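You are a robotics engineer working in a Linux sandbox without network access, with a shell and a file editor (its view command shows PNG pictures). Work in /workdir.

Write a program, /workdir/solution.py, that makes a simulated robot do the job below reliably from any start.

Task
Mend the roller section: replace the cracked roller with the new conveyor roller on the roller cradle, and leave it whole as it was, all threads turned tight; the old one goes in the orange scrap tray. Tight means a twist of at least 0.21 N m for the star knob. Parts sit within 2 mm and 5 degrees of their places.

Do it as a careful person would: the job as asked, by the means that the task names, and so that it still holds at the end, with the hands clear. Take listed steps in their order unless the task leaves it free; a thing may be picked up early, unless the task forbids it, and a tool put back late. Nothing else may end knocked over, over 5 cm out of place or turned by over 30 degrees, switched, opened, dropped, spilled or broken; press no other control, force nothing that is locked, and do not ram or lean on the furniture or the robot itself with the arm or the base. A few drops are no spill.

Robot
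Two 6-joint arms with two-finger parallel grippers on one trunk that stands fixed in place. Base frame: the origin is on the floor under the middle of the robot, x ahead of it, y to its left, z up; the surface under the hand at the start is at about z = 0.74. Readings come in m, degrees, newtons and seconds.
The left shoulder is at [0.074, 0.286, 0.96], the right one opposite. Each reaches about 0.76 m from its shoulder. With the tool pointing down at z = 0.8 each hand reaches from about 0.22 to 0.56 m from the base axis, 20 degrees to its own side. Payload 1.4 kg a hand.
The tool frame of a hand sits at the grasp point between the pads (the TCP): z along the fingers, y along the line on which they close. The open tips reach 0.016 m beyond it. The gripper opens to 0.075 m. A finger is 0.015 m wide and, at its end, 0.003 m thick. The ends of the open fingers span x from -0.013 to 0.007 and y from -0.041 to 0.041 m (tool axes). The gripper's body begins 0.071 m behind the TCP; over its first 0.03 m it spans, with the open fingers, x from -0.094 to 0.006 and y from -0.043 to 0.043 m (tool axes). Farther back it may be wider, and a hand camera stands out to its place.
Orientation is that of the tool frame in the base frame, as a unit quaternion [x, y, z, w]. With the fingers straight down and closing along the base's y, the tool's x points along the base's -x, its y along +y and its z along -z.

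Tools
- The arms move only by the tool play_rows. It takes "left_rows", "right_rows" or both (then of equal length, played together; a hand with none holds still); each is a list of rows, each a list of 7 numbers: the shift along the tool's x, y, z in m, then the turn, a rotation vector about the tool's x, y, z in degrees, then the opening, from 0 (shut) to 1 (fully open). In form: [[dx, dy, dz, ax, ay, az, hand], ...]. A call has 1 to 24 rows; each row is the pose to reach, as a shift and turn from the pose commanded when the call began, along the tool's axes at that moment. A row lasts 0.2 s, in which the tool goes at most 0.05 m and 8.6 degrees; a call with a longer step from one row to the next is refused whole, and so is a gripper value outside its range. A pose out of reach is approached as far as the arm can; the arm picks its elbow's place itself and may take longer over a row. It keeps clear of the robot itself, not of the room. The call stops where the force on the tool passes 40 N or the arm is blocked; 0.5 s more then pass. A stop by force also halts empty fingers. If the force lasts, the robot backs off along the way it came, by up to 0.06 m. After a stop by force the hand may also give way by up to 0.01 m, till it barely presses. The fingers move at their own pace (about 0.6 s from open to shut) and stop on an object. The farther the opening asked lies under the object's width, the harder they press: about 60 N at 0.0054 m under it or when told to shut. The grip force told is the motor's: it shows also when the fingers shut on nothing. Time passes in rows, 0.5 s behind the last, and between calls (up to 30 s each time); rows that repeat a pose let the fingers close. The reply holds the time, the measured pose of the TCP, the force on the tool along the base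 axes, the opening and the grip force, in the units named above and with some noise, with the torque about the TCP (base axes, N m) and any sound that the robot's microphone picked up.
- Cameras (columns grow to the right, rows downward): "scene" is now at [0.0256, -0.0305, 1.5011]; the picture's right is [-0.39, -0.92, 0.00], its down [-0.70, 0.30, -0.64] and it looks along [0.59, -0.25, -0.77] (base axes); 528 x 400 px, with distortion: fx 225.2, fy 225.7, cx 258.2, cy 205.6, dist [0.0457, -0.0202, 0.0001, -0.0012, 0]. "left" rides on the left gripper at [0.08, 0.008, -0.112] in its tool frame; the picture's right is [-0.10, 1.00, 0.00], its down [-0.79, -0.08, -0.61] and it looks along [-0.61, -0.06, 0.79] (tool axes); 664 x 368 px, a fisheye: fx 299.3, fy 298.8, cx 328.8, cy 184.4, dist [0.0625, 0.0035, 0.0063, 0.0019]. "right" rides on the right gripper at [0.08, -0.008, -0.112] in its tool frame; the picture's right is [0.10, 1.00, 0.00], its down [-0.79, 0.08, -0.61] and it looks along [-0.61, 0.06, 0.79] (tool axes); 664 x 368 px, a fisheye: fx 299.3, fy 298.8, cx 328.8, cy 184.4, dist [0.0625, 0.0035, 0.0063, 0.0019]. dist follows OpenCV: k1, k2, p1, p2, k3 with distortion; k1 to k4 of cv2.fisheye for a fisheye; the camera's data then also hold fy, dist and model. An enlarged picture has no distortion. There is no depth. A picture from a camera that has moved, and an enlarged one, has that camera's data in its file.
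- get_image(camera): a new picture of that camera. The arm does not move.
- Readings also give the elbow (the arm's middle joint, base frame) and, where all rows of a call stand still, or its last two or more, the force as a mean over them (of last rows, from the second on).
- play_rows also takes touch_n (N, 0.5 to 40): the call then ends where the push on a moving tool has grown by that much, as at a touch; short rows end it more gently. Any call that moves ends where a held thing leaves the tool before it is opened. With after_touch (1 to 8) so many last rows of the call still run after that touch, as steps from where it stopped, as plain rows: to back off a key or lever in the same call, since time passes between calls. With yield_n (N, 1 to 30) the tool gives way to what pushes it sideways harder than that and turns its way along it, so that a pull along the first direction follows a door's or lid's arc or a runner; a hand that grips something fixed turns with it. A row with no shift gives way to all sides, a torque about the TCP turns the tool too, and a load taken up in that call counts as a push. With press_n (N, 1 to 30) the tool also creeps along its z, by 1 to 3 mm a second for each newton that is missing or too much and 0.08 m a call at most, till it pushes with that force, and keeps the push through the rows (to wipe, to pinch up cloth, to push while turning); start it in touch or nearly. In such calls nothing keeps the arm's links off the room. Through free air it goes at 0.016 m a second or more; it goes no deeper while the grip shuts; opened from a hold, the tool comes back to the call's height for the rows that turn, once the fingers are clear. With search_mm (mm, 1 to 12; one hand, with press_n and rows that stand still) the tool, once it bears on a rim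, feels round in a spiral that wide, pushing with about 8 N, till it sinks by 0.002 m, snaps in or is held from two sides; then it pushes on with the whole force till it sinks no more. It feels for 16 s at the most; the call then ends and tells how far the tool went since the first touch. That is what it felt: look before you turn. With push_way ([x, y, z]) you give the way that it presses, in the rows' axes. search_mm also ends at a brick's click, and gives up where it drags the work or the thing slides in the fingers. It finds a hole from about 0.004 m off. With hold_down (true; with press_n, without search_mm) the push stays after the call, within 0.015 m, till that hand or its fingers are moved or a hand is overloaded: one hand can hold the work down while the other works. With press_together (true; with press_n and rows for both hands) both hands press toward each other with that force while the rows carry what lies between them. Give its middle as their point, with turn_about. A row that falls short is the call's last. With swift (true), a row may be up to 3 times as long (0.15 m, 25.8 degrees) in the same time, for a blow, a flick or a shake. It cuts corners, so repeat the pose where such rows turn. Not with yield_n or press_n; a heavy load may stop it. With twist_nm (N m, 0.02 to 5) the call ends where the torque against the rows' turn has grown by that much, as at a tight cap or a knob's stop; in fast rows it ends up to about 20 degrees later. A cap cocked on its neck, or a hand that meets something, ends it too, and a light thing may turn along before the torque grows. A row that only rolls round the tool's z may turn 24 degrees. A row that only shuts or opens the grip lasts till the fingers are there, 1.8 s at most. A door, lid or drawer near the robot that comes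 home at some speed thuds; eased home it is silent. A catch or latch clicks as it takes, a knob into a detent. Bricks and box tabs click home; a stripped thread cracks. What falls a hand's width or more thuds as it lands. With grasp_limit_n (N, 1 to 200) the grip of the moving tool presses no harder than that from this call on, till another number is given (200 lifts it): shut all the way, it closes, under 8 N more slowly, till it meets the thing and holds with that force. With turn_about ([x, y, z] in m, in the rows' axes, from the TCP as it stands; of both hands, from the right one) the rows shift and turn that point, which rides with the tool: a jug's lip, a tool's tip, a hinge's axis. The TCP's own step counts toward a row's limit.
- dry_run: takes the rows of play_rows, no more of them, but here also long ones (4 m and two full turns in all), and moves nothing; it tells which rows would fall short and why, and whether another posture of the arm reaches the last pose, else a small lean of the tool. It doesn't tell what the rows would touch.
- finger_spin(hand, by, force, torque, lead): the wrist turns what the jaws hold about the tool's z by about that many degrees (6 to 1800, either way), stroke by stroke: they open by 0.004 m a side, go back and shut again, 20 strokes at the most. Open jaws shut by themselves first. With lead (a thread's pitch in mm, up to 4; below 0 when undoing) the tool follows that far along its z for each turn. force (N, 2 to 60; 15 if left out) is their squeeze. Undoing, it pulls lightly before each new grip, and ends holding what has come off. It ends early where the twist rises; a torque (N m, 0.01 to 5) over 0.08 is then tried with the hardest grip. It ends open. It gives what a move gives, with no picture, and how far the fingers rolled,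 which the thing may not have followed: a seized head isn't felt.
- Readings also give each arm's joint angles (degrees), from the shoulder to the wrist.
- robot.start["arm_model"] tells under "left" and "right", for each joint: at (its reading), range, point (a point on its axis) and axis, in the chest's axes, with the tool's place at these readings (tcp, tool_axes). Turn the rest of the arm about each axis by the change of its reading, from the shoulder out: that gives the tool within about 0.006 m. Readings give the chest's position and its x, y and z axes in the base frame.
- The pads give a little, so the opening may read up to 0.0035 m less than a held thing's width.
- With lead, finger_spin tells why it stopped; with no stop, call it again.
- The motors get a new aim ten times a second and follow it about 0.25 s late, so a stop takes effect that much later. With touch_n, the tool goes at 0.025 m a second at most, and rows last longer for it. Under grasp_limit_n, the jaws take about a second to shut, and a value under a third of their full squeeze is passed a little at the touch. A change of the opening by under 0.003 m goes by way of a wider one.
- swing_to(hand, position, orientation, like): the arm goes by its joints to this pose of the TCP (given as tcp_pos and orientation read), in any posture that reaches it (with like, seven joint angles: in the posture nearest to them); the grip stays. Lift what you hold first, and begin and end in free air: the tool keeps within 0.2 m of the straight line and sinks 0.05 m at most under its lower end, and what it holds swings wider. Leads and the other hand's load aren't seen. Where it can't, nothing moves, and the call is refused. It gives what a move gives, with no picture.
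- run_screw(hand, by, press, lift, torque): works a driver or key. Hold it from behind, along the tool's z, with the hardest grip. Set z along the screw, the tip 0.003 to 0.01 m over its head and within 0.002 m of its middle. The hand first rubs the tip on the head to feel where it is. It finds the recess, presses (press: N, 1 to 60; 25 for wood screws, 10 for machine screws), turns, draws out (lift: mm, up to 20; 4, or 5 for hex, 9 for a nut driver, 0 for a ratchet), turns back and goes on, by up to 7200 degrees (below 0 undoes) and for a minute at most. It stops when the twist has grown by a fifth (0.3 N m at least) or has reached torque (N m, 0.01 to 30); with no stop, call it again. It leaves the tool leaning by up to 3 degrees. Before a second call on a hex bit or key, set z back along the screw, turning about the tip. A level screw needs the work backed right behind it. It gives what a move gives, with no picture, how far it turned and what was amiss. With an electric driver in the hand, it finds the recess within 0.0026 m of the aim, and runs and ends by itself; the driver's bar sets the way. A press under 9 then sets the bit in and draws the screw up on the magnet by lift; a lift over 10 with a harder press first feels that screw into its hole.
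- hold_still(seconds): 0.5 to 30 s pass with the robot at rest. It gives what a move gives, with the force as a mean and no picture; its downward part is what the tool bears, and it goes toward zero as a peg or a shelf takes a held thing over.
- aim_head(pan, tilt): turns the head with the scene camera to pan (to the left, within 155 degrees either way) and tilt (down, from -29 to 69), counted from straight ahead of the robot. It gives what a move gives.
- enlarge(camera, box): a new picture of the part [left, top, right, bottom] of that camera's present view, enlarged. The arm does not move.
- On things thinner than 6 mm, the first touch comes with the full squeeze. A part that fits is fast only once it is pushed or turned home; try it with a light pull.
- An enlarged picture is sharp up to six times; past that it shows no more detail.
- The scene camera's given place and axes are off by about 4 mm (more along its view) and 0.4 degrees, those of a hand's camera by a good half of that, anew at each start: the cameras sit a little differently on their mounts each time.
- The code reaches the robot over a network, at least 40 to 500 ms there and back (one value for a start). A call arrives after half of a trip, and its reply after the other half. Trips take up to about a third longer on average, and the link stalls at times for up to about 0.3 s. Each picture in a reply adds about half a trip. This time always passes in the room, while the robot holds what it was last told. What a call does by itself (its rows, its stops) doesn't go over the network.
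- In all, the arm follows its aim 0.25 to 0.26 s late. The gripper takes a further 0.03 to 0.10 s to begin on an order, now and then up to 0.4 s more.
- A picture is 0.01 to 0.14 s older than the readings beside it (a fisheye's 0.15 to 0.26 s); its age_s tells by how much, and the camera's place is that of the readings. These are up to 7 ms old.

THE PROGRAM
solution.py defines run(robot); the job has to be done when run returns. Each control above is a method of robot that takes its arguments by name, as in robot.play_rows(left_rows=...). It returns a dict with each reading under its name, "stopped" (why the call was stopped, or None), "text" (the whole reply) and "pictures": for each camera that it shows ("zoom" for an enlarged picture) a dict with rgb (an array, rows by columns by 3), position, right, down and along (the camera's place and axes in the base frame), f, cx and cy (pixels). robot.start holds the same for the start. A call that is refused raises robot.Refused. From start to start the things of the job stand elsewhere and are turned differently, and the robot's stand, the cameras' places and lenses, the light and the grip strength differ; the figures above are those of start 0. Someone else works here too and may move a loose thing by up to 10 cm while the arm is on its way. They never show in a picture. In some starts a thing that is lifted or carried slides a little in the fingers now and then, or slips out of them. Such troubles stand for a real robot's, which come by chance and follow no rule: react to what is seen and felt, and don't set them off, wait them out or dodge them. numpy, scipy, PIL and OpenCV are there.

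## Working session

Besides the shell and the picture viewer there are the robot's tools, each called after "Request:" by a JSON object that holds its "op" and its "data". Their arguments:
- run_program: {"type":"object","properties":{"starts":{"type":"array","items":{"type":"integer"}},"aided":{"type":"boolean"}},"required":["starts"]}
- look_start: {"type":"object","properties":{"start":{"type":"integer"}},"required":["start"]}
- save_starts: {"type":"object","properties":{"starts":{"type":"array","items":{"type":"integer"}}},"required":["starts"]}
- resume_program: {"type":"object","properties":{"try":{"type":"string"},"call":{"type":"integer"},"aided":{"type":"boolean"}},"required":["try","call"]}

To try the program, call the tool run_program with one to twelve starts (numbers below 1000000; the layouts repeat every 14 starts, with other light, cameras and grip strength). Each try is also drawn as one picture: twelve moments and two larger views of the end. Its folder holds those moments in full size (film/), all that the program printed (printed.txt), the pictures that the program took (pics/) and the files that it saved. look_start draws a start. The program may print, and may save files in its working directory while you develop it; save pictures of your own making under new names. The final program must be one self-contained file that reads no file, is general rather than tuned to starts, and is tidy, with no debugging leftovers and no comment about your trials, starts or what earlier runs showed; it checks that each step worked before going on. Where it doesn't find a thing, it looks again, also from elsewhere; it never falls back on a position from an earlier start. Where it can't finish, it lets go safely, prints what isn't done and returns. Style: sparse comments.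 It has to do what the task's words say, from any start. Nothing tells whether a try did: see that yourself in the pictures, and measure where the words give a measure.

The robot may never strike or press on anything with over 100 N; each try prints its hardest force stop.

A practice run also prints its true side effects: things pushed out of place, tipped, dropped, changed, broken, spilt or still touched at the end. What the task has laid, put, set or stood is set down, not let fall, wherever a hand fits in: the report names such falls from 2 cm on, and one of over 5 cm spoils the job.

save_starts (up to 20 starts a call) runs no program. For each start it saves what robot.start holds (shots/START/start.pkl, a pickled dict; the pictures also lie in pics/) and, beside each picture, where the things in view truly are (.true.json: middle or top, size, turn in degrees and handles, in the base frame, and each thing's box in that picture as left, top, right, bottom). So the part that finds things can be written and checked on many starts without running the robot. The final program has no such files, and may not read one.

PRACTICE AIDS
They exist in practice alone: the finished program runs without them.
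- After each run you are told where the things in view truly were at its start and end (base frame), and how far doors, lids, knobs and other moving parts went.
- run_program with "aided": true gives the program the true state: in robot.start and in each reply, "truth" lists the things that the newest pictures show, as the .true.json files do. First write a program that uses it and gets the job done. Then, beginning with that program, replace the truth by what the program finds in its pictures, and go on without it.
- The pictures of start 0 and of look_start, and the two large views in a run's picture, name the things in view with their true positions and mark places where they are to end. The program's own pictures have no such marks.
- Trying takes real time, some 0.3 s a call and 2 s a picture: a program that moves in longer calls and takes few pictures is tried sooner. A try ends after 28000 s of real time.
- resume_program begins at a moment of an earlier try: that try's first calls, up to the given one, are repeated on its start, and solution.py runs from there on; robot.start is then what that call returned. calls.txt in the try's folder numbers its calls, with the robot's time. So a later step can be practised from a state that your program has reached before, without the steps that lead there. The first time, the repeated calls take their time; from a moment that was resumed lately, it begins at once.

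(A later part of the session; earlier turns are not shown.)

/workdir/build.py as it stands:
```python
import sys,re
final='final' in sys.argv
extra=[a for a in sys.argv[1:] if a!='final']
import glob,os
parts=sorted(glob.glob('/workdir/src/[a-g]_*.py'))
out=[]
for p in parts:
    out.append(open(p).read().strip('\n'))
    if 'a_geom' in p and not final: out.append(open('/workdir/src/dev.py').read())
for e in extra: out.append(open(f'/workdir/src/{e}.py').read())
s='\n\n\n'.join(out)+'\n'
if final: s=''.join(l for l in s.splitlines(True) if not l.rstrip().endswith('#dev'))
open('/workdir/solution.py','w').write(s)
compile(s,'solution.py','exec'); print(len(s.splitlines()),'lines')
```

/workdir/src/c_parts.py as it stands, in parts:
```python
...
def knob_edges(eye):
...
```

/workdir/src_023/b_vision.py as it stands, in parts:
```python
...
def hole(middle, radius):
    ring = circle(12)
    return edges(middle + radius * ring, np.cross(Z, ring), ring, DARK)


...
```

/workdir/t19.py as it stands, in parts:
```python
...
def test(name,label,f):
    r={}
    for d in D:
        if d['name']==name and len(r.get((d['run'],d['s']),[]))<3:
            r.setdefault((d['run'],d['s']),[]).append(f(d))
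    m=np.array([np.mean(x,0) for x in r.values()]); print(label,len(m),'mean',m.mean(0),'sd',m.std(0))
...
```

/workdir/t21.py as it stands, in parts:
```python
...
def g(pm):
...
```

```bash
cd /workdir; cat src/e_bench.py src/f_handling.py
```

```text
# The bench

def candidates(part, view, middle, radius, count):
    """Level poses round middle at which the view shows a patch like the part."""
    reach = radius + part.half[0] + 0.04
    plan = Plan(view, middle[2], middle[:2] - reach, middle[:2] + reach, 0.002 if radius < 0.2 else 0.004)
    colour = np.clip(plan.logs @ part.colour, 0, 0.6)
    near = norm(plan.points - middle, axis=-1) < radius
    half = np.minimum(part.half[:2], [0.05 if part.half[0] < 0.07 else 1, 1])
    yaws = np.arange(0, 180, 1 + 0.4 // part.half[0]) if part.long else [0]
    found = plan.peaks(lambda yaw: plan.bar(colour, half, yaw, 0.8 * part.half[2]) * near,
                       yaws, count, part.half[0] + 0.02)
    return [T for score, T in found if score > max(0.08, 0.5 * found[0][0])]


def attitudes(part, T, eye):
    """Groups of poses in which a part may lie that the eye sees at T."""
    turns = [turn(Z, a) for a in ((-4, 0, 4) if part.long else (0, 15, 30, 45))]
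    if not part.fallen:
        return [[frame(Z * z) @ T @ spin for spin in turns for z in (-0.006, 0, 0.006)]]
    ray = unit(T[:3, 3] - eye)
    places = [eye + ray * (z - eye[2]) / ray[2] for z in TABLE + part.half[2] + np.arange(0, 0.085, 0.012)]
    if part.long:
        groups = [[level(frame(R=np.c_[T[:3, 0] + ray * k, Y, Z])) for k in ks]
                  for ks in ((0,), (0.2, 0.4, 0.6), (-0.2, -0.4, -0.6))]
    else:
        groups = [[np.eye(4)], [turn(X, 180)], [turn(Z, a) @ turn(Y, 90) for a in range(0, 360, 20)]]
        turns = turns[::2]
    return [[frame(place) @ R @ spin for place in places for R in group for spin in turns] for group in groups]


def fit_part(part, view, T):
    """The match of a part that lies at about T."""
    matches = []
    for poses in attitudes(part, T, view.pose[:3, 3]):
        M, shift = best_shift(view, [inv(view.pose) @ P for P in poses], part.edges, 24, 2)
        give = spread([8, 8, 5], [10, 10, 10] if part.fallen else [1.5, 1.5, 8])
        match = Match([(view, part.edges)], frame(R=rot([-shift[1], shift[0], 0])) @ M, give, 5)
        whole = match.count / len(part.edges(inv(match.M)[:3, 3]))
        match.merit = (match.share + 0.5 * whole) * (match.share > 0.55 and whole > 0.25)
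        match.pose = view.pose @ match.M
        if part.long or match.pose[2, 2] > 0.9:
            match.pose = level(match.pose, part.long)
        dev_fit("find " + part.name, view, match, part.edges)  #dev
        matches.append(match)
    return max(matches, key=lambda match: match.merit)


class Bench:
    """What the head camera shows."""
    HEAD = [(-20, 58), (10, 55), (-45, 55)]
    LOW, HIGH, CELL = np.array([-0.4, -0.65]), np.array([0.4, 0.65]), 0.004

    def __init__(self, robot):
        self.robot = robot
        self.correction = np.eye(4)
        self.view = self.section = self.cracked = None
        self.parts, self.fields = [], {}
        self.rollers, self.near_rail = {}, True

    def fittings(self):
        return [RAILS[1], KNOBS[1], *[BODIES[i] for i in self.rollers]]

    def masked(self, view, part):
        """The view without what could be taken for the part."""
        boxes = self.fittings() if part.fallen else WHOLE
        return view.without(*[corners(middle, half, 5) for middle, half in boxes])

    def spot(self, part, view, radius):
        """Where a hand's view shows the part, near where it was, or None."""
        view = self.masked(view, part)
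        matches = [fit_part(part, view, part.pose)]
        if matches[0].merit < 1:
            matches += [fit_part(part, view, T) for T in candidates(part, view, part.pose[:3, 3], radius, 3)]
        best = max(matches, key=lambda match: match.merit)
        return best.pose if best.merit else None

    def look(self, pan, tilt):
        self.robot.aim_head(pan=pan, tilt=tilt)
        self.view = View(self.robot.get_image(camera="scene")["pictures"]["scene"])
        self.view.pose = self.correction @ self.view.given

    def zoom(self, middle, radius):
        size = np.array(self.view.mask.shape[::-1])
        half = size / size[1] * self.view.focal[0] * radius / norm(middle - self.view.pose[:3, 3])
        half = np.maximum(half, size / 12)
        at = np.clip(self.view.project(middle), half, size - half)
        box = np.r_[at - half, at + half].astype(int).tolist()
        view = View(self.robot.enlarge(camera="scene", box=box)["pictures"]["zoom"])
        view.pose = self.correction @ view.given
        return view

    def find_section(self):
        model = section_edges({}, True)
        for head in self.HEAD:
            self.look(*head)
            plan = Plan(self.view, BENCH_HEIGHT - TABLE + 0.02, (0.2, -0.6), (0.8, 0.6), 0.004)

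            def rails(yaw):
                across, along = plan.axes(0.19, yaw)
                off = abs(across - RAIL_X)
                on = (off < 0.008) & (along < 0.15)
                beside = (abs(off - 0.029) < 0.011) & (along < 0.15)
                beyond = (off < 0.012) & (abs(along - 0.169) < 0.011)
                return plan.mean(plan.light, 1.0 * on)[0] - plan.mean(plan.light, 1.0 * (beside | beyond))[0]

            for _, T in plan.peaks(rails, np.arange(-45, 46, 3)):
                view = self.zoom(T[:3, 3], 0.18)
                poses = [inv(view.pose) @ T @ lying(0, 0, z - 0.02, a)
                         for a in range(-2, 3) for z in (-0.02, 0, 0.02)]
                M, shift = best_shift(view, poses, model, 24, 2)
                match = Match([(view, model)], frame((*shift * M[2, 3], 0)) @ M, spread(20, [0.4, 0.4, 3]), 6)
                dev_fit("section", view, match, model)  #dev
                if match.share > 0.75:
                    return self.take_section(view, match)
        raise Trouble("the roller section is not in sight")

    def take_section(self, view, match):
        seen = view.given @ match.M
        self.section, self.correction = level(seen, False), inv(seen)
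        for v in (view, self.view):
            v.pose = self.correction @ v.given
        tops = np.array([apply(slot_pose(i), corners((0, 0, 0.011), (0.03, 0.004, 0), 5)) for i in range(6)])
        colours = np.median(np.log(view.sample(view.project(tops)) + 4), axis=1)
        odd = (np.median(colours, axis=0) - colours) @ BLUE
        if odd.max() < 0.3:
            raise Trouble("no cracked roller is in sight")
        self.cracked = int(odd.argmax())
        self.rollers = {i: TAN if i == self.cracked else BLUE for i in range(6)}

    def find(self, part):
        """Searches round the part's last place, then the whole bench; tells whether it is in sight."""
        areas = [((0, 0), 0.6)] if part.pose is None else [(part.pose[:2, 3], 0.18), ((0, 0), 0.6)]
        for head in [None] + self.HEAD:
            if head:
                self.look(*head)
            for middle, radius in areas:
                matches = []
                for T in candidates(part, self.masked(self.view, part), np.r_[middle, TABLE + part.half[2]], radius, 5):
                    if norm(apply(self.section, T[:3, 3]) - SHOULDERS, axis=1).min() < 0.75:
                        matches.append(fit_part(part, self.masked(self.zoom(T[:3, 3], part.half[0] + 0.03), part), T))
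                        if matches[-1].merit > 1.05:
                            break
                if any(match.merit for match in matches):
                    part.seen_at(max(matches, key=lambda match: match.merit).pose)
                    dev_log("found", part.name, dev_pose(part.pose), "up %.2f" % part.pose[2, 2], part.fallen)  #dev
                    return True
        return False

    def filled(self, tray):
        """Whether something the size of a roller lies in the tray."""
        view = self.zoom(tray.pose[:3, 3], 0.11)
        inside = apply(tray.pose, corners((0, 0, tray.half[2]), (0.075, 0.045, 0), 24))
        orange = np.log(view.sample(view.project(inside)[None])[0] + 4) @ ORANGE
        dev_log("filled", np.mean(orange < 0.5 * np.median(orange)), np.median(orange))  #dev
        return np.mean(orange < 0.5 * np.median(orange)) > 0.06

    def map_clutter(self):
        """Notes where things stand that are none of the known parts, and which are tall."""
        view = self.view.without(*[corners(middle, np.add(half, 0.003)) for middle, half in WHOLE + [FLANGE]],
                                 *[part.solid(part.pose) for part in self.parts])
        plan = Plan(self.view, TABLE, self.LOW, self.HIGH, self.CELL)
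        slope = np.hypot(*[cv2.Sobel(plan.logs, -1, *d) / 8 for d in ((1, 0), (0, 1))]).max(-1)
        busy = (slope > 0.05) | (norm(plan.logs - plan.light[..., None], axis=-1) > 0.17) | ~plan.seen
        busy = cv2.morphologyEx(busy.astype(np.uint8), cv2.MORPH_CLOSE, np.ones((3, 3)))
        labels = cv2.connectedComponents(1 - busy, connectivity=4)[1]
        near = (norm(plan.points[..., :2], axis=-1) < 0.3) & (labels > 0)
        low = (labels != np.bincount(labels[near]).argmax()) & (view.sees(view.project(plan.points)) | ~plan.seen)
        low = cv2.morphologyEx(low.astype(np.uint8), cv2.MORPH_OPEN, np.ones((4, 4))) > 0
        tall = low & (plan.points[..., 0] > -0.2)
        eye = view.pose[:3, 3]
        for z in np.arange(0.02, 0.2, 0.02):
            behind = eye + (plan.points - eye) * (eye[2] - TABLE) / (eye[2] - TABLE - z)
            tall &= low[self.cells(behind)]
        for top, taken in ((TABLE + 0.035, low), (0.5, tall)):
            outside, inside = (cv2.distanceTransform(a.astype(np.uint8), cv2.DIST_L2, 3) for a in (~taken, taken))
            self.fields[top] = (outside - inside) * self.CELL

    def cells(self, points):
        i = np.rint((np.clip(points[..., :2], self.LOW, self.HIGH - 2 * self.CELL) - self.LOW) / self.CELL)
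        return i[..., 1].astype(int), i[..., 0].astype(int)

    def clearance(self, points, but=None):
        """How far the points keep from everything on the bench but that part."""
        close = but and but.fallen and not self.near_rail
        boxes = [*WALLS, STUD, *self.fittings()] if close else WHOLE
        gaps = [np.maximum(field[self.cells(points)], points[:, 2] - top) for top, field in self.fields.items()]
        return min(np.min(gaps), box_distance(points, boxes + [FLANGE]),
                   box_distance(apply(self.section, points), ROBOT_BOXES),
                   *[part.distance(points) for part in self.parts if part is not but])
# Picking up and setting down

def backed(pose, by):
    return pose @ frame(-Z * by)


def over_stud(z, yaw):
    return frame((-RAIL_X, 0, z)) @ down(yaw)


def raised(pose, z):
    return frame(Z * max(0, z - pose[2, 3])) @ pose


def grip_pose(part, T, yaw=0, pitch=0, roll=0, offset=0, short=0):
    """A grip on a part at T, by short less deep than the surface under it allows."""
    tips = apply(down(0, pitch, roll), np.vstack(gripper_solids(part.width + 0.004)[:2]))
    height = (part.gap + short - part.half[2] - tips[:, 2].min()) / np.cos(roll * DEG)
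    return T @ turn(Z, yaw) @ turn(X, roll) @ frame((offset, 0, height)) @ down(0, pitch)


def grip_options(part):
    """Grips, each as its cost and the arguments of grip_pose."""
    if part.half[0] > 0.1:
        return [(abs(pitch) / 5 + yaw / 30, yaw, pitch) for yaw in (0, 180) for pitch in (0, 15, -15, 30)]
    if part.long:
        offsets = (-0.005, -0.022, 0.012) + (0.028, -0.036) * part.fallen
        return [(abs(pitch - PITCH) / 10 + (roll / 8) ** 2 + abs(offset + 0.005) * 50 + short * 500,
                 yaw, pitch, roll, offset, short)
                for yaw in (0, 180) for pitch in (PITCH, 15, 35, 0, -20, 45) for offset in offsets
                for roll in (0, -8, 8, -15, 15, -22, 22, -30, 30) for short in (0, 0.005)[:1 + part.fallen]]
    top = part.pose[:3, 2]
    if top[2] > 0.7:
        return [(abs(yaw) / 60, yaw) for yaw in range(-90, 91, 30)]
    # A knob that is not upright is gripped leaning, to be laid down leaning the other way.
    toward = np.arctan2(top[1], top[0]) / DEG
    yaws = range(-180, 180, 30) if top[2] < -0.7 else [toward]
    return [(0, yaw + flip, lean, 0, -lean * 0.00013) for yaw in yaws for flip, lean in zip((0, 180), LEANS)]


class Handler:
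    HAND_OVER = (-0.15, 0.22)

    def __init__(self, robot):
        self.hands = self.right, self.left = Hand(robot, "right"), Hand(robot, "left")
        self.bench = Bench(robot)

    def gate(self, hand):
        """The pose by which a hand leaves the bench and comes back to it."""
        return inv(hand.section) @ frame((0.31, 0.38 * hand.sign, 0.96)) @ down(20 * hand.sign)

    def park(self, hand):
        if not hand.parked:
            if self.bench.fields:
                self.travel(hand, self.gate(hand))
            hand.drive(hand.route(inv(hand.section) @ frame((0.12, 0.6 * hand.sign, 0.98)) @ down(75 * hand.sign)))
            hand.parked = True

    def travel(self, hand, goal):
        """Goes to the goal by the first way that keeps clear of everything."""
        if hand.parked:
            hand.parked = False
            hand.drive(hand.route(self.gate(hand)))
        start = hand.pose
        points = hand_points(hand.opening)
        if hand.part:
            points = np.vstack([points, hand.part.solid(hand.seat, 7)])
        ways = [[goal]]
        for z in (0.03, 0.07, 0.12):
            ends = raised(start, z), raised(goal, z)
            inner = nudge(ends[0], diff(ends[1], ends[0]) * [0.5, 0.5, 0.5, 0, 0, 0])
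            inner = frame(inner[:3, 3] - 0.06 * X) @ down(0, 15)
            ways += [[*ends, goal], [ends[0], inner, ends[1], goal]]
        best, most = None, -np.inf
        for way in filter(None, (hand.route(*goals) for goals in ways)):
            swept = [apply(hand.corrected(q), points) for q in way]
            gaps = np.array([min(self.bench.clearance(p), p[:, 2].min() - TABLE) for p in swept])
            merit = -np.sum(np.minimum(gaps - 0.015, 0) ** 2) ** 0.5
            if merit > most + 0.003:
                best, most = way, merit
            if merit > -0.003:
                break
        dev_log("travel", hand.side, dev_pose(goal @ np.diag([-1., 1, -1, 1])), "merit mm", most * 1000)  #dev
        hand.drive(best)

    def sight(self, hand, view=None):
        view = view or hand.look()
        rest = view.without(hand.part.solid(hand.held, 5)) if hand.part else view
        seen = hand.sight(rest, section_edges(self.bench.rollers, self.bench.near_rail))
        view.pose = rest.pose
        return seen

    def align(self, hand, goal, within=0.0008):
        """Brings the hand to goal(), which is taken anew after each picture."""
        for _ in range(4):
            hand.settle(goal(), within)
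            view = hand.look()
            if hand.part:
                hand.inspect(view)
            seen = self.sight(hand, view)
            if seen and norm(diff(goal(), hand.pose)[:3]) < 2 * within:
                return hand.settle(goal(), within)
            if not seen:
                hand.shift((0.004, -0.004, 0.004))
        if not seen:
            raise Trouble(f"the {hand.side} camera does not make out the work")

    def use(self, hand):
        """Clears the bench for a hand; the first time, learns its errors from views of the section."""
        self.park(self.hands[hand is self.right])
        if hand.awake:
            return
        if hand is self.right:
            poses = [frame((-0.1, -0.04, 0.12)) @ down(0), over_stud(0.08, 60), over_stud(0.07, 120),
                     over_stud(0.08, -30), over_stud(0.07, -90)]
        else:
            poses = [frame((-0.1, 0.15, 0.12)) @ down(-65, 15), frame((-0.11, 0.12, 0.1)) @ down(-30, 20),
                     frame((-0.08, 0.14, 0.09)) @ down(10, 20)]
        calibrated = False
        for pose in filter(lambda pose: hand.slack(pose) > 5, poses):
            self.travel(hand, pose)
            calibrated = calibrated or hand.calibrate()
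            hand.awake |= calibrated and self.sight(hand)
        if not hand.awake:
            raise Trouble(f"the {hand.side} camera does not make out the section")

    def grips(self, hand, part):
        """The cost and pose of the best grip on a part that the arm can reach."""
        T = part.pose if part.long else frame(part.pose[:3, 3])
        points = hand_points(part.width + 0.012)
        best = (np.inf, None)
        for cost, *angles in sorted(grip_options(part)):
            if cost >= best[0]:
                break
            pose = grip_pose(part, T, *angles)
            stages = pose, backed(pose, 0.025), backed(pose, HOVER), frame(Z * 0.025) @ pose
            swept = np.vstack([apply(P, points) for P in stages])
            gap = min(self.bench.clearance(swept, part), swept[:, 2].min() - TABLE + 0.016)
            cost += (max(0, 0.015 - gap) / 0.006) ** 2 + 30 * max(0, 0.001 - gap) / 0.003
            if cost < best[0] and (slack := hand.slack(pose)) > 4:
                slack = min(slack, hand.slack(stages[3]))
                cost += (max(0, 20 - slack) / 8) ** 2
                if slack > 4 and cost < best[0]:
                    best = (cost, pose)
                    dev_best = (np.array(angles) * [1, 1, 1, 1000, 1000][:len(angles)], "gap", gap * 1000, "slack", slack)  #dev
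        dev_log("grip plan", hand.side, part.name, best[0], *(dev_best if best[1] is not None else ()))  #dev
        return best

    def plan_grip(self, hand, part):
        pose = self.grips(hand, part)[1]
        if pose is None:
            raise Trouble(f"the {part.name} is out of reach of the {hand.side} arm")
        return pose

    def see(self, hand, part, radius):
        """Finds the part anew in the hand's picture; tells how far that moved it."""
        view = hand.look()
        self.sight(hand, view)
        if hand.part:
            view.hide(hand.part.solid(hand.held, 5))
        pose = self.bench.spot(part, view, radius)
        if pose is None:
            raise Trouble(f"the {part.name} is not where it was")
        before = part.pose
        part.seen_at(pose)
        change = diff(part.pose, before)
        dev_log("see", part.name, dev_pose(part.pose), "up %.2f" % part.pose[2, 2])  #dev
        return norm(change[:3]) + part.long * part.half[0] * norm(change[3:])

    def sits(self, hand, part):
        """Whether a picture shows the part in its place in the section."""
        pose = part.home
        for shift in (Z * 0.05, X * -0.02, Y * 0.02):
            hand.shift(shift, step=0.015)
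            view = hand.look()
            self.sight(hand, view)
            match = max((Match([(view, part.edges)], inv(view.pose) @ pose @ turn(Z, a), spread(3, [1, 3, 5]), 6)
                         for a in ([0] if part.long else range(0, 60, 15))), key=lambda match: match.count)
            off = inv(pose) @ view.pose @ match.M
            dev_fit("sits " + part.name, view, match, part.edges)  #dev
            dev_log("  off", diff(off, np.eye(4)) * MM_DEG)  #dev
            if match.share > 0.45 and norm(off[:3, 3]) < 0.005 and (not part.long or off[0, 0] > np.cos(3 * DEG)):
                return True
        return False

    def fetch(self, hand, part):
        """Picks a part up; where it lies badly for that hand, the other brings it over."""
        other = self.hands[hand is self.right]
        cost = self.grips(hand, part)[0]
        if cost > 40 and self.grips(other, part)[0] < cost / 2:
            self.pick(other, part)
            self.set_aside(other, self.HAND_OVER, (0, 30, 60, 90, -30, -60), hand)
        self.pick(hand, part)

    def pick(self, hand, part):
        self.use(hand)
        hand.open(part.width + 0.03)
        self.travel(hand, backed(self.plan_grip(hand, part), 0.11))
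        self.see(hand, part, 0.14)
        for _ in range(4):
            pose = self.plan_grip(hand, part)
            relative = (inv(part.pose) if part.long else frame(-part.pose[:3, 3])) @ pose
            self.travel(hand, backed(pose, HOVER))
            if self.see(hand, part, 0.12) < 0.012:
                break
        else:
            raise Trouble(f"the {part.name} does not lie still")
        pose = (part.pose if part.long else frame(part.pose[:3, 3])) @ relative
        hand.width = part.width + 0.014
        hand.move(backed(pose, 0.025))
        hand.settle(backed(pose, 0.025), 0.0015)
        hand.move(pose, 0.01)
        hand.settle(pose, 0.0015)
        hand.grasp(part, part.pose, 30)
        self.bench.parts.remove(part)
        uphill = part.pose[:3, 0] * np.clip(0.1 * part.pose[2, 0], -0.03, 0.03)
        hand.shift(Z * 0.025 + uphill * (part.fallen and part.long), step=0.01)
        hand.touching = False
        hand.inspect(hand.look())

    def free_place(self, hand, wish, yaws, taker):
        """A place and heading for the held part on the bench near wish, handy for the taker."""
        part = hand.part
        points = hand_points(part.width + 0.016)
        steps = np.arange(-0.26, 0.261, 0.01)
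        places = np.array([(wish[0] + x, wish[1] + y, TABLE + part.half[2]) for x in steps for y in steps])

        def handy(T):
            poses = [grip_pose(part, T, yaw, PITCH * part.long) for yaw in (0, 180)] if taker else []
            return not taker or any(self.bench.clearance(apply(P, points)) > 0.008 and taker.slack(P) > 15
                                    for P in poses)

        best = (np.inf, None)
        for yaw in yaws:
            origin = hand.holding((0, 0, 0), yaw)
            body = np.vstack([apply(origin, points), part.solid(origin @ hand.seat, 9)])
            costs = 30 * norm(places[:, :2] - wish, axis=1) + abs(yaw - yaws[0]) / 30
            for i in np.argsort(costs):
                if costs[i] >= best[0]:
                    break
                pose = frame(places[i]) @ origin
                own = part.solid(pose @ hand.seat, 9)
                cost = costs[i] + (max(0, 0.02 - self.bench.clearance(body + places[i])) / 0.005) ** 2
                cost += sum((max(0, 0.04 - other.distance(own)) / 0.012) ** 2 for other in self.bench.parts)
                if cost < best[0] and hand.slack(pose) > 15 and handy(pose @ hand.seat):
                    best = (cost, (places[i], yaw))
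        dev_log("free place", part.name, best[0], *([best[1][0] * 1000, best[1][1]] if best[1] is not None else []))  #dev
        if best[1] is None:
            raise Trouble(f"there is no room for the {part.name}")
        return best[1]

    def lay(self, hand, pose):
        """Sets the held part down by touch, lets go and backs off."""
        part = hand.part
        hand.move(frame(Z * 0.008) @ pose, 0.015)
        hand.touching = True
        hand.shift(-Z * 0.022, step=0.004, touch_n=3)
        if hand.pose[2, 3] > pose[2, 3] + 0.012:
            raise Trouble(f"something is in the way of the {part.name}")
        part.pose, part.fallen = level(hand.held, part.long), hand.held[2, 2] < 0.9 or not part.long and part.fallen
        hand.open(part.width + 0.012)
        self.bench.parts.append(part)
        hand.move(backed(hand.commanded(), HOVER), 0.015)

    def set_aside(self, hand, wish, yaws, taker=None):
        part = hand.part
        place = self.free_place(hand, wish, yaws, taker)
        self.travel(hand, frame(Z * 0.03) @ hand.holding(*place))
        hand.inspect(hand.look())
        self.lay(hand, hand.holding(*place))
        self.see(hand, part, 0.1)
```

```bash
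cd /workdir; cat src/g_job.py; cat t25.py; cat t21.py; cat show.py; cat lg.sh st.sh; cat tools.py
```

```text
# The job

class Job(Handler):
    STROKE = (-90, 120)
    GRIP_Z = KNOB_Z + 0.011
    TWIST = 0.42
    KNOB_PLACE = (-0.2, -0.03), (0, 45, -45, 90, -90)

    def __init__(self, robot):
        super().__init__(robot)
        self.robot = robot
        roller = (0.06, ROLLER_R, ROLLER_R)
        self.new = Part("new roller", roller, roller_edges(BLUE), BLUE)
        self.old = Part("cracked roller", roller, roller_edges(TAN), TAN)
        self.knob = Part("star knob", (0.016, 0.0155, 0.01), knob_edges, DARK)
        self.rail = Part("guide rail", RAIL_HALF, rail_edges, BRIGHT, 0.005)
        self.tray = Part("scrap tray", (0.085, 0.055, 0.0175), tray_edges, ORANGE)
        self.scrapped = False

    def survey(self):
        for hand in self.hands:
            self.park(hand)
        self.bench.find_section()
        self.left.section = self.right.section = self.bench.section
        self.old.home = self.new.home = slot_pose(self.bench.cracked)
        self.rail.home, self.knob.home = rail_seat(-1), frame((-RAIL_X, 0, KNOB_Z))
        for part in (self.old, self.rail, self.knob):
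            part.pose, part.fitted = part.home, True
        self.take_stock()

    def take_stock(self):
        """Looks from the head where the loose things are."""
        for hand in self.hands:
            self.park(hand)
        self.bench.look(*Bench.HEAD[0])
        parts = self.tray, self.new, self.old, self.rail, self.knob
        for part in parts:
            if part is self.old and not part.fitted and (self.scrapped or self.bench.filled(self.tray)):
                self.scrapped = True
            elif part.fitted and not part.fallen:
                continue
            elif self.bench.find(part):
                part.fitted = part.at_home()
            elif not part.fitted:
                raise Trouble(f"the {part.name} is not in sight")
            part.fallen &= not part.fitted
        self.bench.parts = [part for part in parts if not part.fitted and not (part is self.old and self.scrapped)]
        self.bench.map_clutter()

    def stroke(self, start, end, z, bias, step, **options):
        n = int(np.ceil(abs(end - start) / step))
        poses = [over_stud(z + bias * min(1, i / 3), start + (end - start) * i / n) for i in range(1, n + 1)]
        return self.right.follow(poses + poses[-1:], **options)

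    def regrip(self, start, end, z, force, look):
        hand = self.right
        hand.move(over_stud(z, start))
        hand.open(0.046)
        self.stroke(start, end, z, 0, 22, swift=True)
        self.grip_knob(z, end, force, look)

    def grip_knob(self, z, yaw, force, look):
        if look:
            self.align(self.right, lambda: over_stud(z, yaw), 0.001)
        self.right.settle(over_stud(z, yaw), 0.002)
        self.right.grasp(self.knob, frame((-RAIL_X, 0, z - self.GRIP_Z + KNOB_Z)), force)

    def carry_clear(self, by):
        """Takes a part that has come off straight away from the section."""
        hand = self.right
        hand.touching = False
        hand.shift(-X * by, step=0.03)
        hand.inspect(hand.look())

    def unscrew(self):
        hand, (low, high), z = self.right, self.STROKE, self.GRIP_Z
        hand.width = 0.046
        self.travel(hand, over_stud(0.07, low))
        hand.move(over_stud(z, low), 0.01)
        self.grip_knob(z, low, 60, True)
        for count in range(1, 25):
            before = hand.pose[2, 3]
            self.stroke(low, high, z, 0.01, 15, swift=True)
            if hand.pose[2, 3] > before + 0.0045:
                hand.shift(Z * 0.008, step=0.004)
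                if hand.pose[2, 3] > before + 0.011:
                    self.knob.fitted = False
                    hand.move(over_stud(0.066, high), 0.01)
                    return self.carry_clear(0.07)
            z = min(z + 0.00058, self.GRIP_Z + 0.006)
            self.regrip(high, low, z, 25, count % 4 == 0)
        raise Trouble("the star knob does not come off")

    def lift_rail(self):
        hand, rail = self.right, self.rail
        T = frame((-RAIL_X, 0, max(rail.pose[2, 3], RAIL_HALF[2])), rail.pose[:3, :3])
        pose = grip_pose(rail, T)
        hand.width = 0.034
        self.travel(hand, backed(pose, 0.04))
        self.align(hand, lambda: backed(pose, 0.025), 0.001)
        hand.move(pose, 0.01)
        hand.settle(pose, 0.001)
        hand.grasp(rail, T, 60)
        rail.fitted = self.bench.near_rail = False
        if not hand.creep(hand.holding(T[:3, 3], heading(T)), Z, lambda: hand.held[2, 3] > 0.05, 0.006):
            hand.move(pose, 0.005)
            hand.open(0.034)
            rail.fallen = True
            raise Trouble("the guide rail does not come off")
        self.carry_clear(0.065)

    def tilted(self, angle, out, up=0):
        """The tool's pose for a roller with its near end raised, drawn out along its axis."""
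        pivot = frame(X * 0.054)
        roller = slot_pose(self.bench.cracked) @ pivot @ turn(Y, angle) @ inv(pivot) @ frame(-X * out)
        return frame(Z * up) @ roller @ inv(self.right.seat)

    def draw_out(self, roller):
        hand = self.right
        pose = grip_pose(roller, roller.home, 0, PITCH, 0, -0.005)
        hand.width = 0.04
        self.travel(hand, frame(Z * 0.06) @ pose)
        self.align(hand, lambda: frame(Z * 0.028) @ pose, 0.001)
        hand.move(pose, 0.01)
        hand.settle(pose, 0.001)
        hand.grasp(roller, roller.home, 30)
        roller.fitted = False
        self.bench.rollers.pop(self.bench.cracked, None)
        way = [(3, 0), (6, 0.001), (9, 0.002), (12, 0.003), (12, 0.008), (12, 0.014), (12, 0.02),
               (12, 0.02, 0.01), (12, 0.02, 0.02), (12, 0.02, 0.03)]
        hand.follow([self.tilted(*step) for step in way for _ in range(2)])
        self.carry_clear(0.15)

    def take(self, part):
        """Gets a part into the right hand, from the section or from wherever it lies."""
        if not part.fitted:
            return self.fetch(self.right, part)
        self.use(self.right)
        if part is self.knob:
            self.unscrew()
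        elif part is self.rail:
            self.lift_rail()
        else:
            self.draw_out(part)

    def take_knob_off(self):
        self.take(self.knob)
        self.set_aside(self.right, *self.KNOB_PLACE)

    def take_rail_off(self):
        self.take(self.rail)
        self.set_aside(self.right, (-0.13, 0), (90, 75, 105))

    def take_old_out(self):
        self.take(self.old)
        self.set_aside(self.right, self.HAND_OVER, (0, 30, 60, 90), self.left)

    def scrap_old(self):
        hand = self.left

        def place():
            return apply(self.tray.pose, (0, 0, ROLLER_R - 0.0135)), (heading(self.tray.pose) + 90) % 180 - 90

        if self.scrapped:
            return
        self.fetch(hand, self.old)
        for _ in range(4):
            middle, yaw = place()
            self.travel(hand, lying(*middle + Z * 0.07, yaw) @ frame(-X * 0.075) @ down(0, 15))
            if self.see(hand, self.tray, 0.14) < 0.02:
                self.travel(hand, frame(Z * 0.05) @ hand.holding(*place()))
                if self.see(hand, self.tray, 0.14) < 0.02:
                    break
        else:
            raise Trouble("the scrap tray does not stand still")
        self.lay(hand, hand.holding(*place()))
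        self.take_stock()
        if not self.scrapped:
            raise Trouble("the cracked roller is not in the scrap tray")

    def fits_in(self):
        """Whether the fingers keep clear of the section with the roller held as it is."""
        boxes = [*WALLS, RAILS[1], KNOBS[1], STUD]
        poses = [self.tilted(*step) for step in ((0, 0), (13, 0), (13, 0.02))]
        return inv(self.right.seat)[2, 3] < 0.011 and all(
            self.right.slack(pose) > 8 and box_distance(apply(pose, hand_points(0.04)), boxes) > 0.005 for pose in poses)

    def feel_in(self, start, way, across, arrived):
        """Edges the held part in from start(); where it stalls, tries again a little to the side."""
        hand = self.right
        for i in range(28):
            if i % 14 == 0:
                self.align(hand, start, 0.001)
            elif i % 2 == 0:
                hand.inspect(hand.look())
            pose = frame(np.sqrt(i) * (np.cos(2.4 * i) * across[0] + np.sin(2.4 * i) * across[1])) @ start()
            hand.settle(pose, 0.001)
            went = hand.creep(pose, way, arrived)
            dev_log("  hop", i, went, apply(hand.held, X * 0.06 * (hand.part is self.new)) * 1000)  #dev
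            if went:
                return
            hand.move(pose, 0.005)
            hand.touching = False
        raise Trouble(f"the {hand.part.name} does not go into its place")

    def leave(self):
        """Lets go of a part in its place, and checks that it stays there."""
        hand = self.right
        part = hand.part
        hand.open(part.width + 0.014)
        part.pose = part.home
        part.fitted = self.sits(hand, part)
        part.fallen = not part.fitted
        if part.fallen:
            raise Trouble(f"the {part.name} does not sit in its place")

    def put_new_in(self):
        hand = self.right
        self.take(self.new)
        if not self.fits_in():
            self.set_aside(hand, (-0.15, -0.18), (0, -30, 30))
            self.pick(hand, self.new)
        self.travel(hand, self.tilted(13, 0.017, 0.06))
        self.align(hand, lambda: self.tilted(13, 0.017, 0.03), 0.0015)
        hand.move(self.tilted(13, 0.016), 0.01)
        self.feel_in(lambda: self.tilted(13, 0.016, -0.0002), unit(X - 0.1 * Z), (Y * 0.0004, Z * 0.0008),
                     lambda: apply(hand.held, X * 0.06)[0] > 0.0545)
        hand.follow([self.tilted(angle, -0.003) for angle in (12, 11, 10, 9, 8, 6, 4, 2)]
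                    + [self.tilted(0, -0.001)] + [self.tilted(0, 0, -0.004)] * 2)
        dev_log("  down", dev_pose(hand.held))  #dev
        if hand.held[2, 3] > AXLE_Z + 0.0045 or abs(hand.held[0, 3]) > 0.005:
            hand.follow([self.tilted(*step) for step in ((4, 0), (8, 0), (12, 0), (13, 0.01), (13, 0.02), (13, 0.02))])
            raise Trouble("the new roller does not go down into its slots")
        self.leave()
        self.bench.rollers[self.bench.cracked] = BLUE

    def put_rail_on(self):
        hand = self.right
        self.take(self.rail)

        def at(z, yaw=0):
            return lying(-RAIL_X, 0, z, 90 + yaw) @ inv(hand.seat)

        self.travel(hand, at(0.06))
        self.feel_in(lambda: at(0.049), -Z, (X * 0.0005, Y * 0.0007), lambda: hand.held[2, 3] < 0.037)
        for yaw in (0, 0.5, -0.5, 1, -1, 1.6, -1.6):
            hand.move(at(0.028, yaw), 0.005)
            if hand.creep(at(0.028, yaw), -Z, lambda: hand.held[2, 3] < 0.013, 0.004):
                break
            dev_log("  pins", dev_pose(hand.held))  #dev
        else:
            raise Trouble("the guide rail does not go onto its pins")
        hand.shift(-Z * 0.004)
        dev_log("  pressed", dev_pose(hand.held))  #dev
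        hand.move(at(RAIL_HALF[2] - 0.002))
        self.leave()
        self.bench.near_rail = True

    def start_knob(self):
        hand, (low, high) = self.right, self.STROKE
        for _ in range(6):
            self.take(self.knob)
            if hand.seat[2, 2] < -0.97:
                break
            self.set_aside(hand, *self.KNOB_PLACE)
        else:
            raise Trouble("the star knob does not lie upright")

        def at(z, yaw=high):
            return hand.holding((-RAIL_X, 0, z), yaw)

        self.travel(hand, at(0.07))
        across = turn(Z, high)[:3, :2].T * [[0.0007], [0.00045]]
        self.feel_in(lambda: at(0.049), -Z, across, lambda: hand.held[2, 3] < 0.0395)
        hand.shut(10)
        hand.follow([at(0.032, yaw) for yaw in np.linspace(high, low, 28)[1:]])
        dev_log("  started", dev_pose(hand.held))  #dev
        self.knob.pose, self.knob.fitted, self.knob.fallen = self.knob.home, True, False

    def put_knob_on(self):
        hand, (low, high), z = self.right, self.STROKE, self.GRIP_Z + 0.005
        if self.knob.fitted:
            self.use(hand)
            hand.width = 0.046
            self.travel(hand, over_stud(0.075, low))
        else:
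            self.start_knob()
        for count in range(20):
            self.regrip(low, high, z, 10, count % 4 == 0)
            if self.stroke(high, low, z, -0.005 if count < 3 else -0.002, 8.3, twist_nm=0.12):
                dev_log("  strokes", count)  #dev
                return self.leave()
            z = max(z - 0.00058, self.GRIP_Z)
        raise Trouble("the star knob does not run down its thread")

    def tighten(self, side):
        """Turns a seated knob on in small steps till the twist is well over what is asked."""
        hand, lean = self.right, 30 * (side > 0)

        def at(yaw, up=0):
            return lying(side * RAIL_X, 0, self.GRIP_Z + up, yaw) @ frame(-X * 0.012 * np.sin(lean * DEG)) @ down(0, lean)

        self.use(hand)
        hand.width = 0.046
        self.travel(hand, at(20, 0.035))
        self.align(hand, lambda: at(45, 0.025), 0.001)
        for _ in range(4):
            hand.move(at(45), 0.01)
            hand.settle(at(45))
            hand.grasp(self.knob, frame((side * RAIL_X, 0, KNOB_Z)), 60)
            twists = [0, 0]
            for yaw in range(42, -19, -3):
                hand.follow([at(yaw)] * 2)
                twists.append(hand.moment[2])
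                if tight := np.mean(twists[-3:]) > self.TWIST:
                    break
            dev_log("  twists", np.array(twists[2:]) * 100)  #dev
            hand.move(at(yaw + 3))
            hand.open(0.046)
            if tight:
                return hand.shift(Z * 0.04)
        raise Trouble("a star knob does not get tight")

    def let_go(self):
        """Frees the hands after a mishap: what they hold is set down on the bench."""
        for hand in self.hands:
            if hand.parked or not self.bench.fields:
                continue
            if not hand.part or hand.part.fitted:
                hand.open(min(OPEN, hand.opening + 0.015))
            hand.move(frame(Z * 0.04) @ hand.pose, 0.01)
            hand.touching = False
            if hand.part:
                hand.inspect(hand.look())
                self.set_aside(hand, (-0.17, 0.1 * hand.sign), (0, 90, 45, -45))
            self.park(hand)

    def attempt(self, step):
        for tries in range(6):
            try:
                if tries:
                    self.let_go()
                    if step != self.survey:
                        self.take_stock()
                return step()
            except (Trouble, self.robot.Refused) as trouble:
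                dev_log("TROUBLE", trouble)  #dev
                if tries == 5:
                    raise

    def run(self):
        steps = [("find the section, the new roller and the tray", self.survey),
                 ("take the star knob off", self.take_knob_off),
                 ("take the guide rail off", self.take_rail_off),
                 ("take the cracked roller out", self.take_old_out),
                 ("lay it in the scrap tray", self.scrap_old),
                 ("put the new roller in", self.put_new_in),
                 ("put the guide rail on", self.put_rail_on),
                 ("screw the star knob on", self.put_knob_on),
                 ("tighten it", lambda: self.tighten(-1)),
                 ("tighten the far star knob", lambda: self.tighten(1))]
        for i, (_, step) in enumerate(steps):
            try:
                self.attempt(step)
            except (Trouble, self.robot.Refused) as trouble:
                print(f"Stopped because {trouble}. Not done:", "; ".join(name for name, _ in steps[i:]))
                break
        for _ in range(2):
            try:
                return self.let_go()
            except (Trouble, self.robot.Refused) as trouble:
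                print("The hands are not clear:", trouble)


def run(robot):
    robot = Logged(robot)  #dev
    Job(robot).run()
from t24 import *
import time
roller = (0.06, ROLLER_R, ROLLER_R)
P={p.name:p for p in(Part("new roller", roller, roller_edges(BLUE), BLUE),Part("cracked roller", roller, roller_edges(TAN), TAN),Part("star knob", (0.016, 0.0155, 0.01), knob_edges, DARK),Part("guide rail", RAIL_HALF, rail_edges, BRIGHT, 0.005),Part("scrap tray", (0.085, 0.055, 0.0175), tray_edges, ORANGE))}
rng=np.random.default_rng(0); R={}
for d in F:
    p=P[d['name']]; T=lying(*d['true'],d['t']['yaw']+90*(d['name']!='guide rail'))
    if norm((d['pose']@d['M'])[:3,3]-d['true'])>.03: continue
    p.pose=frame(np.r_[rng.normal(0,.005,2),0])@T
    v=view(d); m=fit_part(p,v,p.pose)
    R.setdefault((d['name'],d['cam']),[]).append(np.r_[(m.pose[:3,3]-d['true'])*1000,m.share*100,m.whole*100,m.merit>0])
for k,v in sorted(R.items()):
    v=np.array(v); print(k,len(v),'fail',int((v[:,5]==0).sum()),'med',np.median(v[:,:5],0),'sd',v[v[:,5]>0,:3].std(0),'minshare',np.sort(v[:,3])[:3])
from t19 import *
def body(r,L=.05): return np.vstack([circle(32)[:, [2, 0, 1]] * rr + X * x * s for x, rr in ((L-.002, r), (L, r-.002)) for s in (-1, 1)])
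def knob(R,lo,hi,amp=.0013):
  def f(eye):
    ring = circle(60)
    rim = ring * (R + amp * np.cos(np.arange(60) * np.pi / 5))[:, None]
    along = unit(np.roll(rim, -1, 0) - np.roll(rim, 1, 0))
    outward = np.cross(along, Z)
    facing = ((eye - rim) * outward).sum(1) > 0
    rim = rim + np.outer(np.where(facing, lo, hi), Z)
    steady = abs((unit(eye - rim) * outward).sum(1)) > 0.08
    return edges(rim, along, outward, DARK)[steady]
  return f
def rail(dw,hr):
  def f(eye):
    holes = [hole([x, 0, 0.01], 0.0034) for x in (-PIN_Y, PIN_Y)]+([hole([0,0,.01],hr)] if hr else [])
    return np.vstack([outline(corners(0, RAIL_HALF-dw), eye, BRIGHT), *holes])
  return f
def g(pm):
  def f(d):
    model=section_edges({i:BLUE for i in range(6) if i!=2 or d['name']!='new roller'},d['name']=='star knob')
    m=Match([(view(d,'ms'),model)],d['Ms'],spread(15,4),3)
    cam=d['Mp'][:3,:3].T@np.array([[-.1,-.79,-.61],[1,.08,.06],[0,-.61,.79]]).T@np.diag([-1,1,1]) if 0 else None
    sp=spread([3,.4,3],[.5,4,.5]) if d['name']!='star knob' else spread([3,3,3],[1,1,10])
    p=Match([(view(d,'mp'),pm)],d['Mp'],sp,5)
    return np.r_[((inv(m.M)@p.M)[:3,3]-d['true'])*1000,m.share*10,p.share*10,p.count]
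  return f
if __name__=='__main__':
  for r in(.0125,.0122,.0119):
    S.ROLLER_BODY=body(r)
    test('new roller','roller r %g'%r,g(roller_edges(BLUE)))
    test('guide rail',' rail',g(rail(0,0)))
  S.ROLLER_BODY=body(.0122)
  for dw,hr in((0,.004),(0,.0045),(0,.005),(.0002,.0045)): test('guide rail',' rail %g %g'%(dw,hr),g(rail(dw,hr)))
  for a in((.0147,-.005,.0095),(.0144,-.005,.0095),(.0147,-.004,.009),(.0147,-.005,.0085),(.0144,-.005,.0095,.0016),(.0147,-.005,.0095,.001)): test('star knob','knob %s'%(a,),g(knob(*a)))
"""show.py RUN START [fit numbers...] -> pics/a.png ; options: c=cols w=width z=x0,y0,x1,y1 ; pN = plain picture of call N"""
import sys
from tools import *
a=sys.argv[1:]; opt=dict(x.split('=') for x in a if '=' in x); a=[x for x in a if '=' not in x]
ims=[];lab=[];cache={}
run=a[0]; cur=None
for t in a[1:]:
    if t[0]=='s':
        cur=int(t[1:]); L=load(run,cur); pics={p['number']:p['rgb'] for k,kw,o in L if k not in('note','start') for p in o['pictures'].values()}
        fits={o[0]:o for k,kw,o in L if k=='note' and kw=='fit'}; continue
    k=2
    if t[0]=='p': im=cv2.resize(pics[int(t[1:])][:,:,::-1],None,fx=k,fy=k,interpolation=cv2.INTER_CUBIC); l='s%d %s'%(cur,t)
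    else:
        n,what,num,u,ok,M,pose,mask=fits[int(t)]; im=pics[num][:,:,::-1]
        m=np.unpackbits(mask)[:im.shape[0]*im.shape[1]].reshape(im.shape[:2])
        im=cv2.resize((im*(.8+.2*m[...,None])).astype(np.uint8),None,fx=k,fy=k,interpolation=cv2.INTER_CUBIC)
        for p,g in zip(u,ok): cv2.circle(im,tuple(int(x) for x in np.rint((p+.5)*k-.5)),2,(0,255,0) if g else (0,0,255),-1)
        l='s%d #%d %s'%(cur,n,what)
    if 'z' in opt: x0,y0,x1,y1=[int(x)*k for x in opt['z'].split(',')]; im=im[y0:y1,x0:x1]
    ims.append(im); lab.append(l)
w=int(opt.get('w',600)); mont(ims,int(opt.get('c',3)),'/workdir/pics/a.png',(w,int(w*ims[0].shape[0]/ims[0].shape[1])),lab)
#!/bin/bash
# lg.sh RUN START FROM TO : compact log
awk -v a=$3 -v b=$4 '{n=substr($1,2)+0; if(n>=a&&n<=b) print}' runs/$1_start$2/log.txt | sed -E 's/^\[([0-9]+) [0-9]+\]/\1/; s/ +/ /g; s/\[ /[/g; s/grasp_limit_n/G/; s/stopped in row/STOP/; s/\(right hand\)//' | cut -c1-${5:-150}
#!/bin/bash
for d in runs/$1_start*; do echo "${d##*start}: $(grep -E 'hop [0-9]+ True|pins|strokes|TROUBLE' $d/log.txt | sed -E 's/^\[([0-9]+) [0-9]+\] +/\1 /; s/ +/ /g; s/ True//; s/\[ /[/' | cut -c1-60 | head -${2:-9} | tr '\n' '|')"; done
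import pickle, numpy as np, cv2, glob
from mont import mont
np.set_printoptions(precision=4,suppress=True,linewidth=200)
def load(run,s=None):
    p=glob.glob(f'/workdir/runs/{run}*/log.pkl' if s is None else f'/workdir/runs/{run}_start{s}/log.pkl')[0]
    out=[]
    with open(p,'rb') as f:
        while True:
            try: out.append(pickle.load(f))
            except EOFError: break
    return out
```

```bash
cd /workdir; cat t24.py; echo ------; cat t19.py; echo -----; cat t26.py; ls runs | tail -30; nproc; df -h . | tail -1
```

```text
import pickle,numpy as np,solution as S
from solution import *
S.dev_fit=lambda *a:None
F=pickle.load(open('finds.pkl','rb'))
def view(d):
    v=View(d['pic']); v.mask=np.unpackbits(d['ms'])[:v.mask.size].reshape(v.mask.shape).copy(); v.pose=d['pose']; return v
def tray(top,bot,r,zt=.0175):
    c=circle(16)
    pts=np.vstack([c*r+np.sign(c.round(6)+1e-9)*[h[0]-r,h[1]-r,0]+Z*z for h,z in((top,zt),(top,zt-.003),(bot,-.0175))])
    return lambda eye: outline(pts,eye,ORANGE)
def tr(label,model):
  for cam in('zoom','left'):
    r=[]
    for d in F:
        if d['name']=='scrap tray' and d['cam']==cam and (cam=='left' or d['n']<12):
            v=view(d); T=lying(*d['true'],0); M,sh=best_shift(v,[inv(v.pose)@T],model,24,2)
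            m=Match([(v,model)],frame(R=rot([-sh[1],sh[0],0]))@M,spread([8,8,5],[1.5,1.5,8]),8)
            r.append(np.r_[((v.pose@m.M)[:3,3]-d['true'])*1000,m.share*10])
    print(label,cam,len(r),np.median(r,0),np.std(r,0),end=' | ')
  print()
if __name__=='__main__':
  print([d['t'] for d in F if d['name']=='scrap tray'][0])
  tr('old',tray_edges)
  for a in(((.085,.055),(.082,.052),.01),((.087,.057),(.082,.052),.01),((.087,.057),(.085,.055),.01),((.088,.058),(.084,.054),.012),((.085,.055),(.085,.055),.008)): tr(str(a),tray(*a))
------
import pickle,numpy as np,solution as S
from solution import *
D=pickle.load(open('held.pkl','rb'))
def view(d,key):
    v=View(d['pic']); v.mask=np.unpackbits(d[key])[:v.mask.size].reshape(v.mask.shape).copy(); return v
def test(name,label,f):
    r={}
    for d in D:
        if d['name']==name and len(r.get((d['run'],d['s']),[]))<3:
            r.setdefault((d['run'],d['s']),[]).append(f(d))
    m=np.array([np.mean(x,0) for x in r.values()]); print(label,len(m),'mean',m.mean(0),'sd',m.std(0))
if __name__=='__main__':
  full=section_edges({i:BLUE for i in range(6)},False)
  def var(sel=None,er=0):
    def f(d):
        v=view(d,'ms')
        if er: v.mask=cv2.erode(v.mask,np.ones((er*2+1,)*2))
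        model=full if sel is None else (lambda eye:(lambda r:r[sel(r)])(full(eye)))
        m=Match([(v,model)],d['Ms'],spread(15,4),3)
        return np.r_[((inv(m.M)@d['Mp'])[:3,3]-d['true'])*1000,m.share*10]
    return f
  test('guide rail','base',var())
  test('guide rail','erode5',var(er=5))
  test('guide rail','no near ends',var(lambda r:r[:,0]>-.044))
  test('guide rail','no ends',var(lambda r:(r[:,0]>-.044)&((r[:,0]<.044)|(r[:,9]==r[:,10]))))
  test('guide rail','rollers only',var(lambda r:(r[:,0]>-.044)&(r[:,9]!=r[:,10])))
-----
import sys
from tools import load
import glob,pickle,numpy as np,solution as S
from solution import *
S.dev_fit=lambda w,v,m,mo:last.__setitem__(0,m); S.dev_log=lambda *a:None; last=[0]
roller = (0.06, ROLLER_R, ROLLER_R)
P={p.name:p for p in(Part("new roller", roller, roller_edges(BLUE), BLUE),Part("cracked roller", roller, roller_edges(TAN), TAN),Part("star knob", (0.016, 0.0155, 0.01), knob_edges, DARK),Part("guide rail", RAIL_HALF, rail_edges, BRIGHT, 0.005))}
R={}
for d in sorted(glob.glob('runs/021_start*')):
    s=int(d.split('start')[-1]); L=load('021',s); H={h:Hand(type('R',(),dict(start=L[0][2])),h) for h in('left','right')}
    n=0; pics={}; prev={}; cnt={}
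    for k,kw,o in L:
        if k=='start': continue
        if k!='note':
            n+=1
            if o['pictures']: pics[n]=list(o['pictures'].items())[0]
            if kw.get('grasp_limit_n'): prev={}
            continue
        if kw=='fit' and o[1].startswith('inspect'):
            i,what,num,u,ok,M,pose,mask=o; cam,pic=pics[num]; h=H[cam]; p=P[what[8:]]
            v=View(pic); v.mask=np.unpackbits(mask)[:v.mask.size].reshape(v.mask.shape).copy()
            h.part=p; h.seat=prev.get(p.name,h.mount@M); b=h.seat; h.inspect(v); prev[p.name]=h.seat
            c=diff(h.seat,b)*S.MM_DEG; R.setdefault(p.name,[]).append(last[0].share)
            if norm(c[:3])>2.4 or norm(c[3:])>2.4: print(s,i,p.name,c,'%.2f/%d'%(last[0].share,last[0].count))
for k,v in R.items(): print(k,len(v),np.percentile(v,[0,10,25,50,90])*100)
021_start34
021_start35
021_start36
021_start39
021_start40
021_start41
022_start28
022_start31
022_start32
022_start35
022_start36
022_start39
022_start41
022_start42
022_start43
022_start44
022_start45
022_start46
023_start1
023_start10
023_start11
023_start12
023_start2
023_start3
023_start4
023_start5
023_start6
023_start7
023_start8
023_start9
2
/dev/vda        252G  6.4G   75G   8% /
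```

```bash
cd /workdir; python3 build.py; sed -i 's/m.share\*100,m.whole\*100,m.merit>0/m.share*100,m.merit*100,m.merit>0/' t25.py; time python3 t25.py 2>&1 | tail -14
cat > t27.py <<'E'
from t21 import *
test('star knob','knob now',g(knob_edges))
test('star knob','knob no hole',g(lambda eye:knob_edges(eye)[:-12]))
for r in(.003,.0033,.004,.0045):
  for z in (.009,.01):
    test('star knob','hole %g %g'%(r,z),g(lambda eye:np.vstack([knob_edges(eye)[:-12],hole(Z*z,r)])))
E
time python3 t27.py
```

```text
1684 lines
('cracked roller', 'left') 78 fail 11 med [ -3.2   1.5   6.0  89.4 133.8] sd [4.6 1.7 3.1] minshare [12.1 12.2 13.6]
('cracked roller', 'right') 23 fail 0 med [ -3.6  -0.7   4.6  89.6 134.4] sd [3.5 2.6 1.8] minshare [56.2 62.9 74.0]
('cracked roller', 'zoom') 6 fail 0 med [  0.1  -0.2  -0.2  84.0 126.1] sd [2.6 0.6 4.9] minshare [64.5 75.2 80.2]
('guide rail', 'right') 60 fail 0 med [ -0.7  -1.9   2.5  97.6 131.2] sd [0.9 1.2 1.8] minshare [91.9 93.8 93.8]
('guide rail', 'zoom') 16 fail 0 med [ -0.5   0.1   1.9  99.6 149.4] sd [0.6 0.3 1.0] minshare [94.9 97.6 97.6]
('new roller', 'right') 49 fail 0 med [  1.0  -0.5  -0.1  89.2 132.5] sd [3.3 2.1 2.4] minshare [69.5 71.0 72.3]
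('new roller', 'zoom') 41 fail 0 med [  0.9  -1.2  -1.9  90.0 133.9] sd [2.6 2.4 4.1] minshare [68.4 68.9 69.2]
('scrap tray', 'left') 46 fail 1 med [ -1.5   0.7   1.5  98.7 122.2] sd [3.5 2.1 1.4] minshare [46.8 65.5 67.5]
('scrap tray', 'zoom') 43 fail 0 med [  2.2   0.9  -2.6  89.7 134.6] sd [1.3 0.7 1.9] minshare [84.0 85.2 86.9]
('star knob', 'right') 50 fail 1 med [ -2.3  -0.3   2.3  92.4 138.5] sd [1.1 1.7 1.6] minshare [17.2 76.6 77.9]
('star knob', 'zoom') 15 fail 0 med [ -2.3   0.4   5.8  88.7 132.4] sd [1.3 0.6 3.7] minshare [77.4 84.1 84.6]
knob now 13 mean [-0.2  0.0  0.2  8.6  8.7 43.8] sd [0.4 0.5 0.6 0.7 0.3 1.4]
knob no hole 13 mean [-0.2  0.0  0.2  8.6  9.8 37.5] sd [0.4 0.5 0.6 0.7 0.2 1.4]
hole 0.003 0.009 13 mean [-0.2  0.0  0.2  8.6  7.7 38.6] sd [0.4 0.5 0.6 0.7 0.2 1.6]
hole 0.003 0.01 13 mean [-0.2  0.0  0.2  8.6  7.7 38.6] sd [0.4 0.5 0.6 0.7 0.3 2.1]
hole 0.0033 0.009 13 mean [-0.2  0.0  0.2  8.6  8.1 40.6] sd [0.4 0.5 0.6 0.7 0.2 1.4]
hole 0.0033 0.01 13 mean [-0.2 -0.0  0.3  8.6  8.1 40.9] sd [0.4 0.5 0.6 0.7 0.2 1.5]
hole 0.004 0.009 13 mean [-0.1 -0.0  0.3  8.6  9.2 46.4] sd [0.4 0.5 0.6 0.7 0.3 2.0]
hole 0.004 0.01 13 mean [-0.2  0.0  0.1  8.6  9.2 46.4] sd [0.4 0.5 0.6 0.7 0.3 1.2]
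hole 0.0045 0.009 13 mean [-0.2  0.0  0.2  8.6  8.4 41.9] sd [0.4 0.5 0.6 0.7 0.2 1.4]
hole 0.0045 0.01 13 mean [-0.2  0.0  0.2  8.6  8.1 40.9] sd [0.4 0.5 0.6 0.7 0.2 1.4]
real	1m37.564s
user	1m29.323s
sys	0m4.200s

real	1m10.517s
user	1m8.333s
sys	0m0.255s
```

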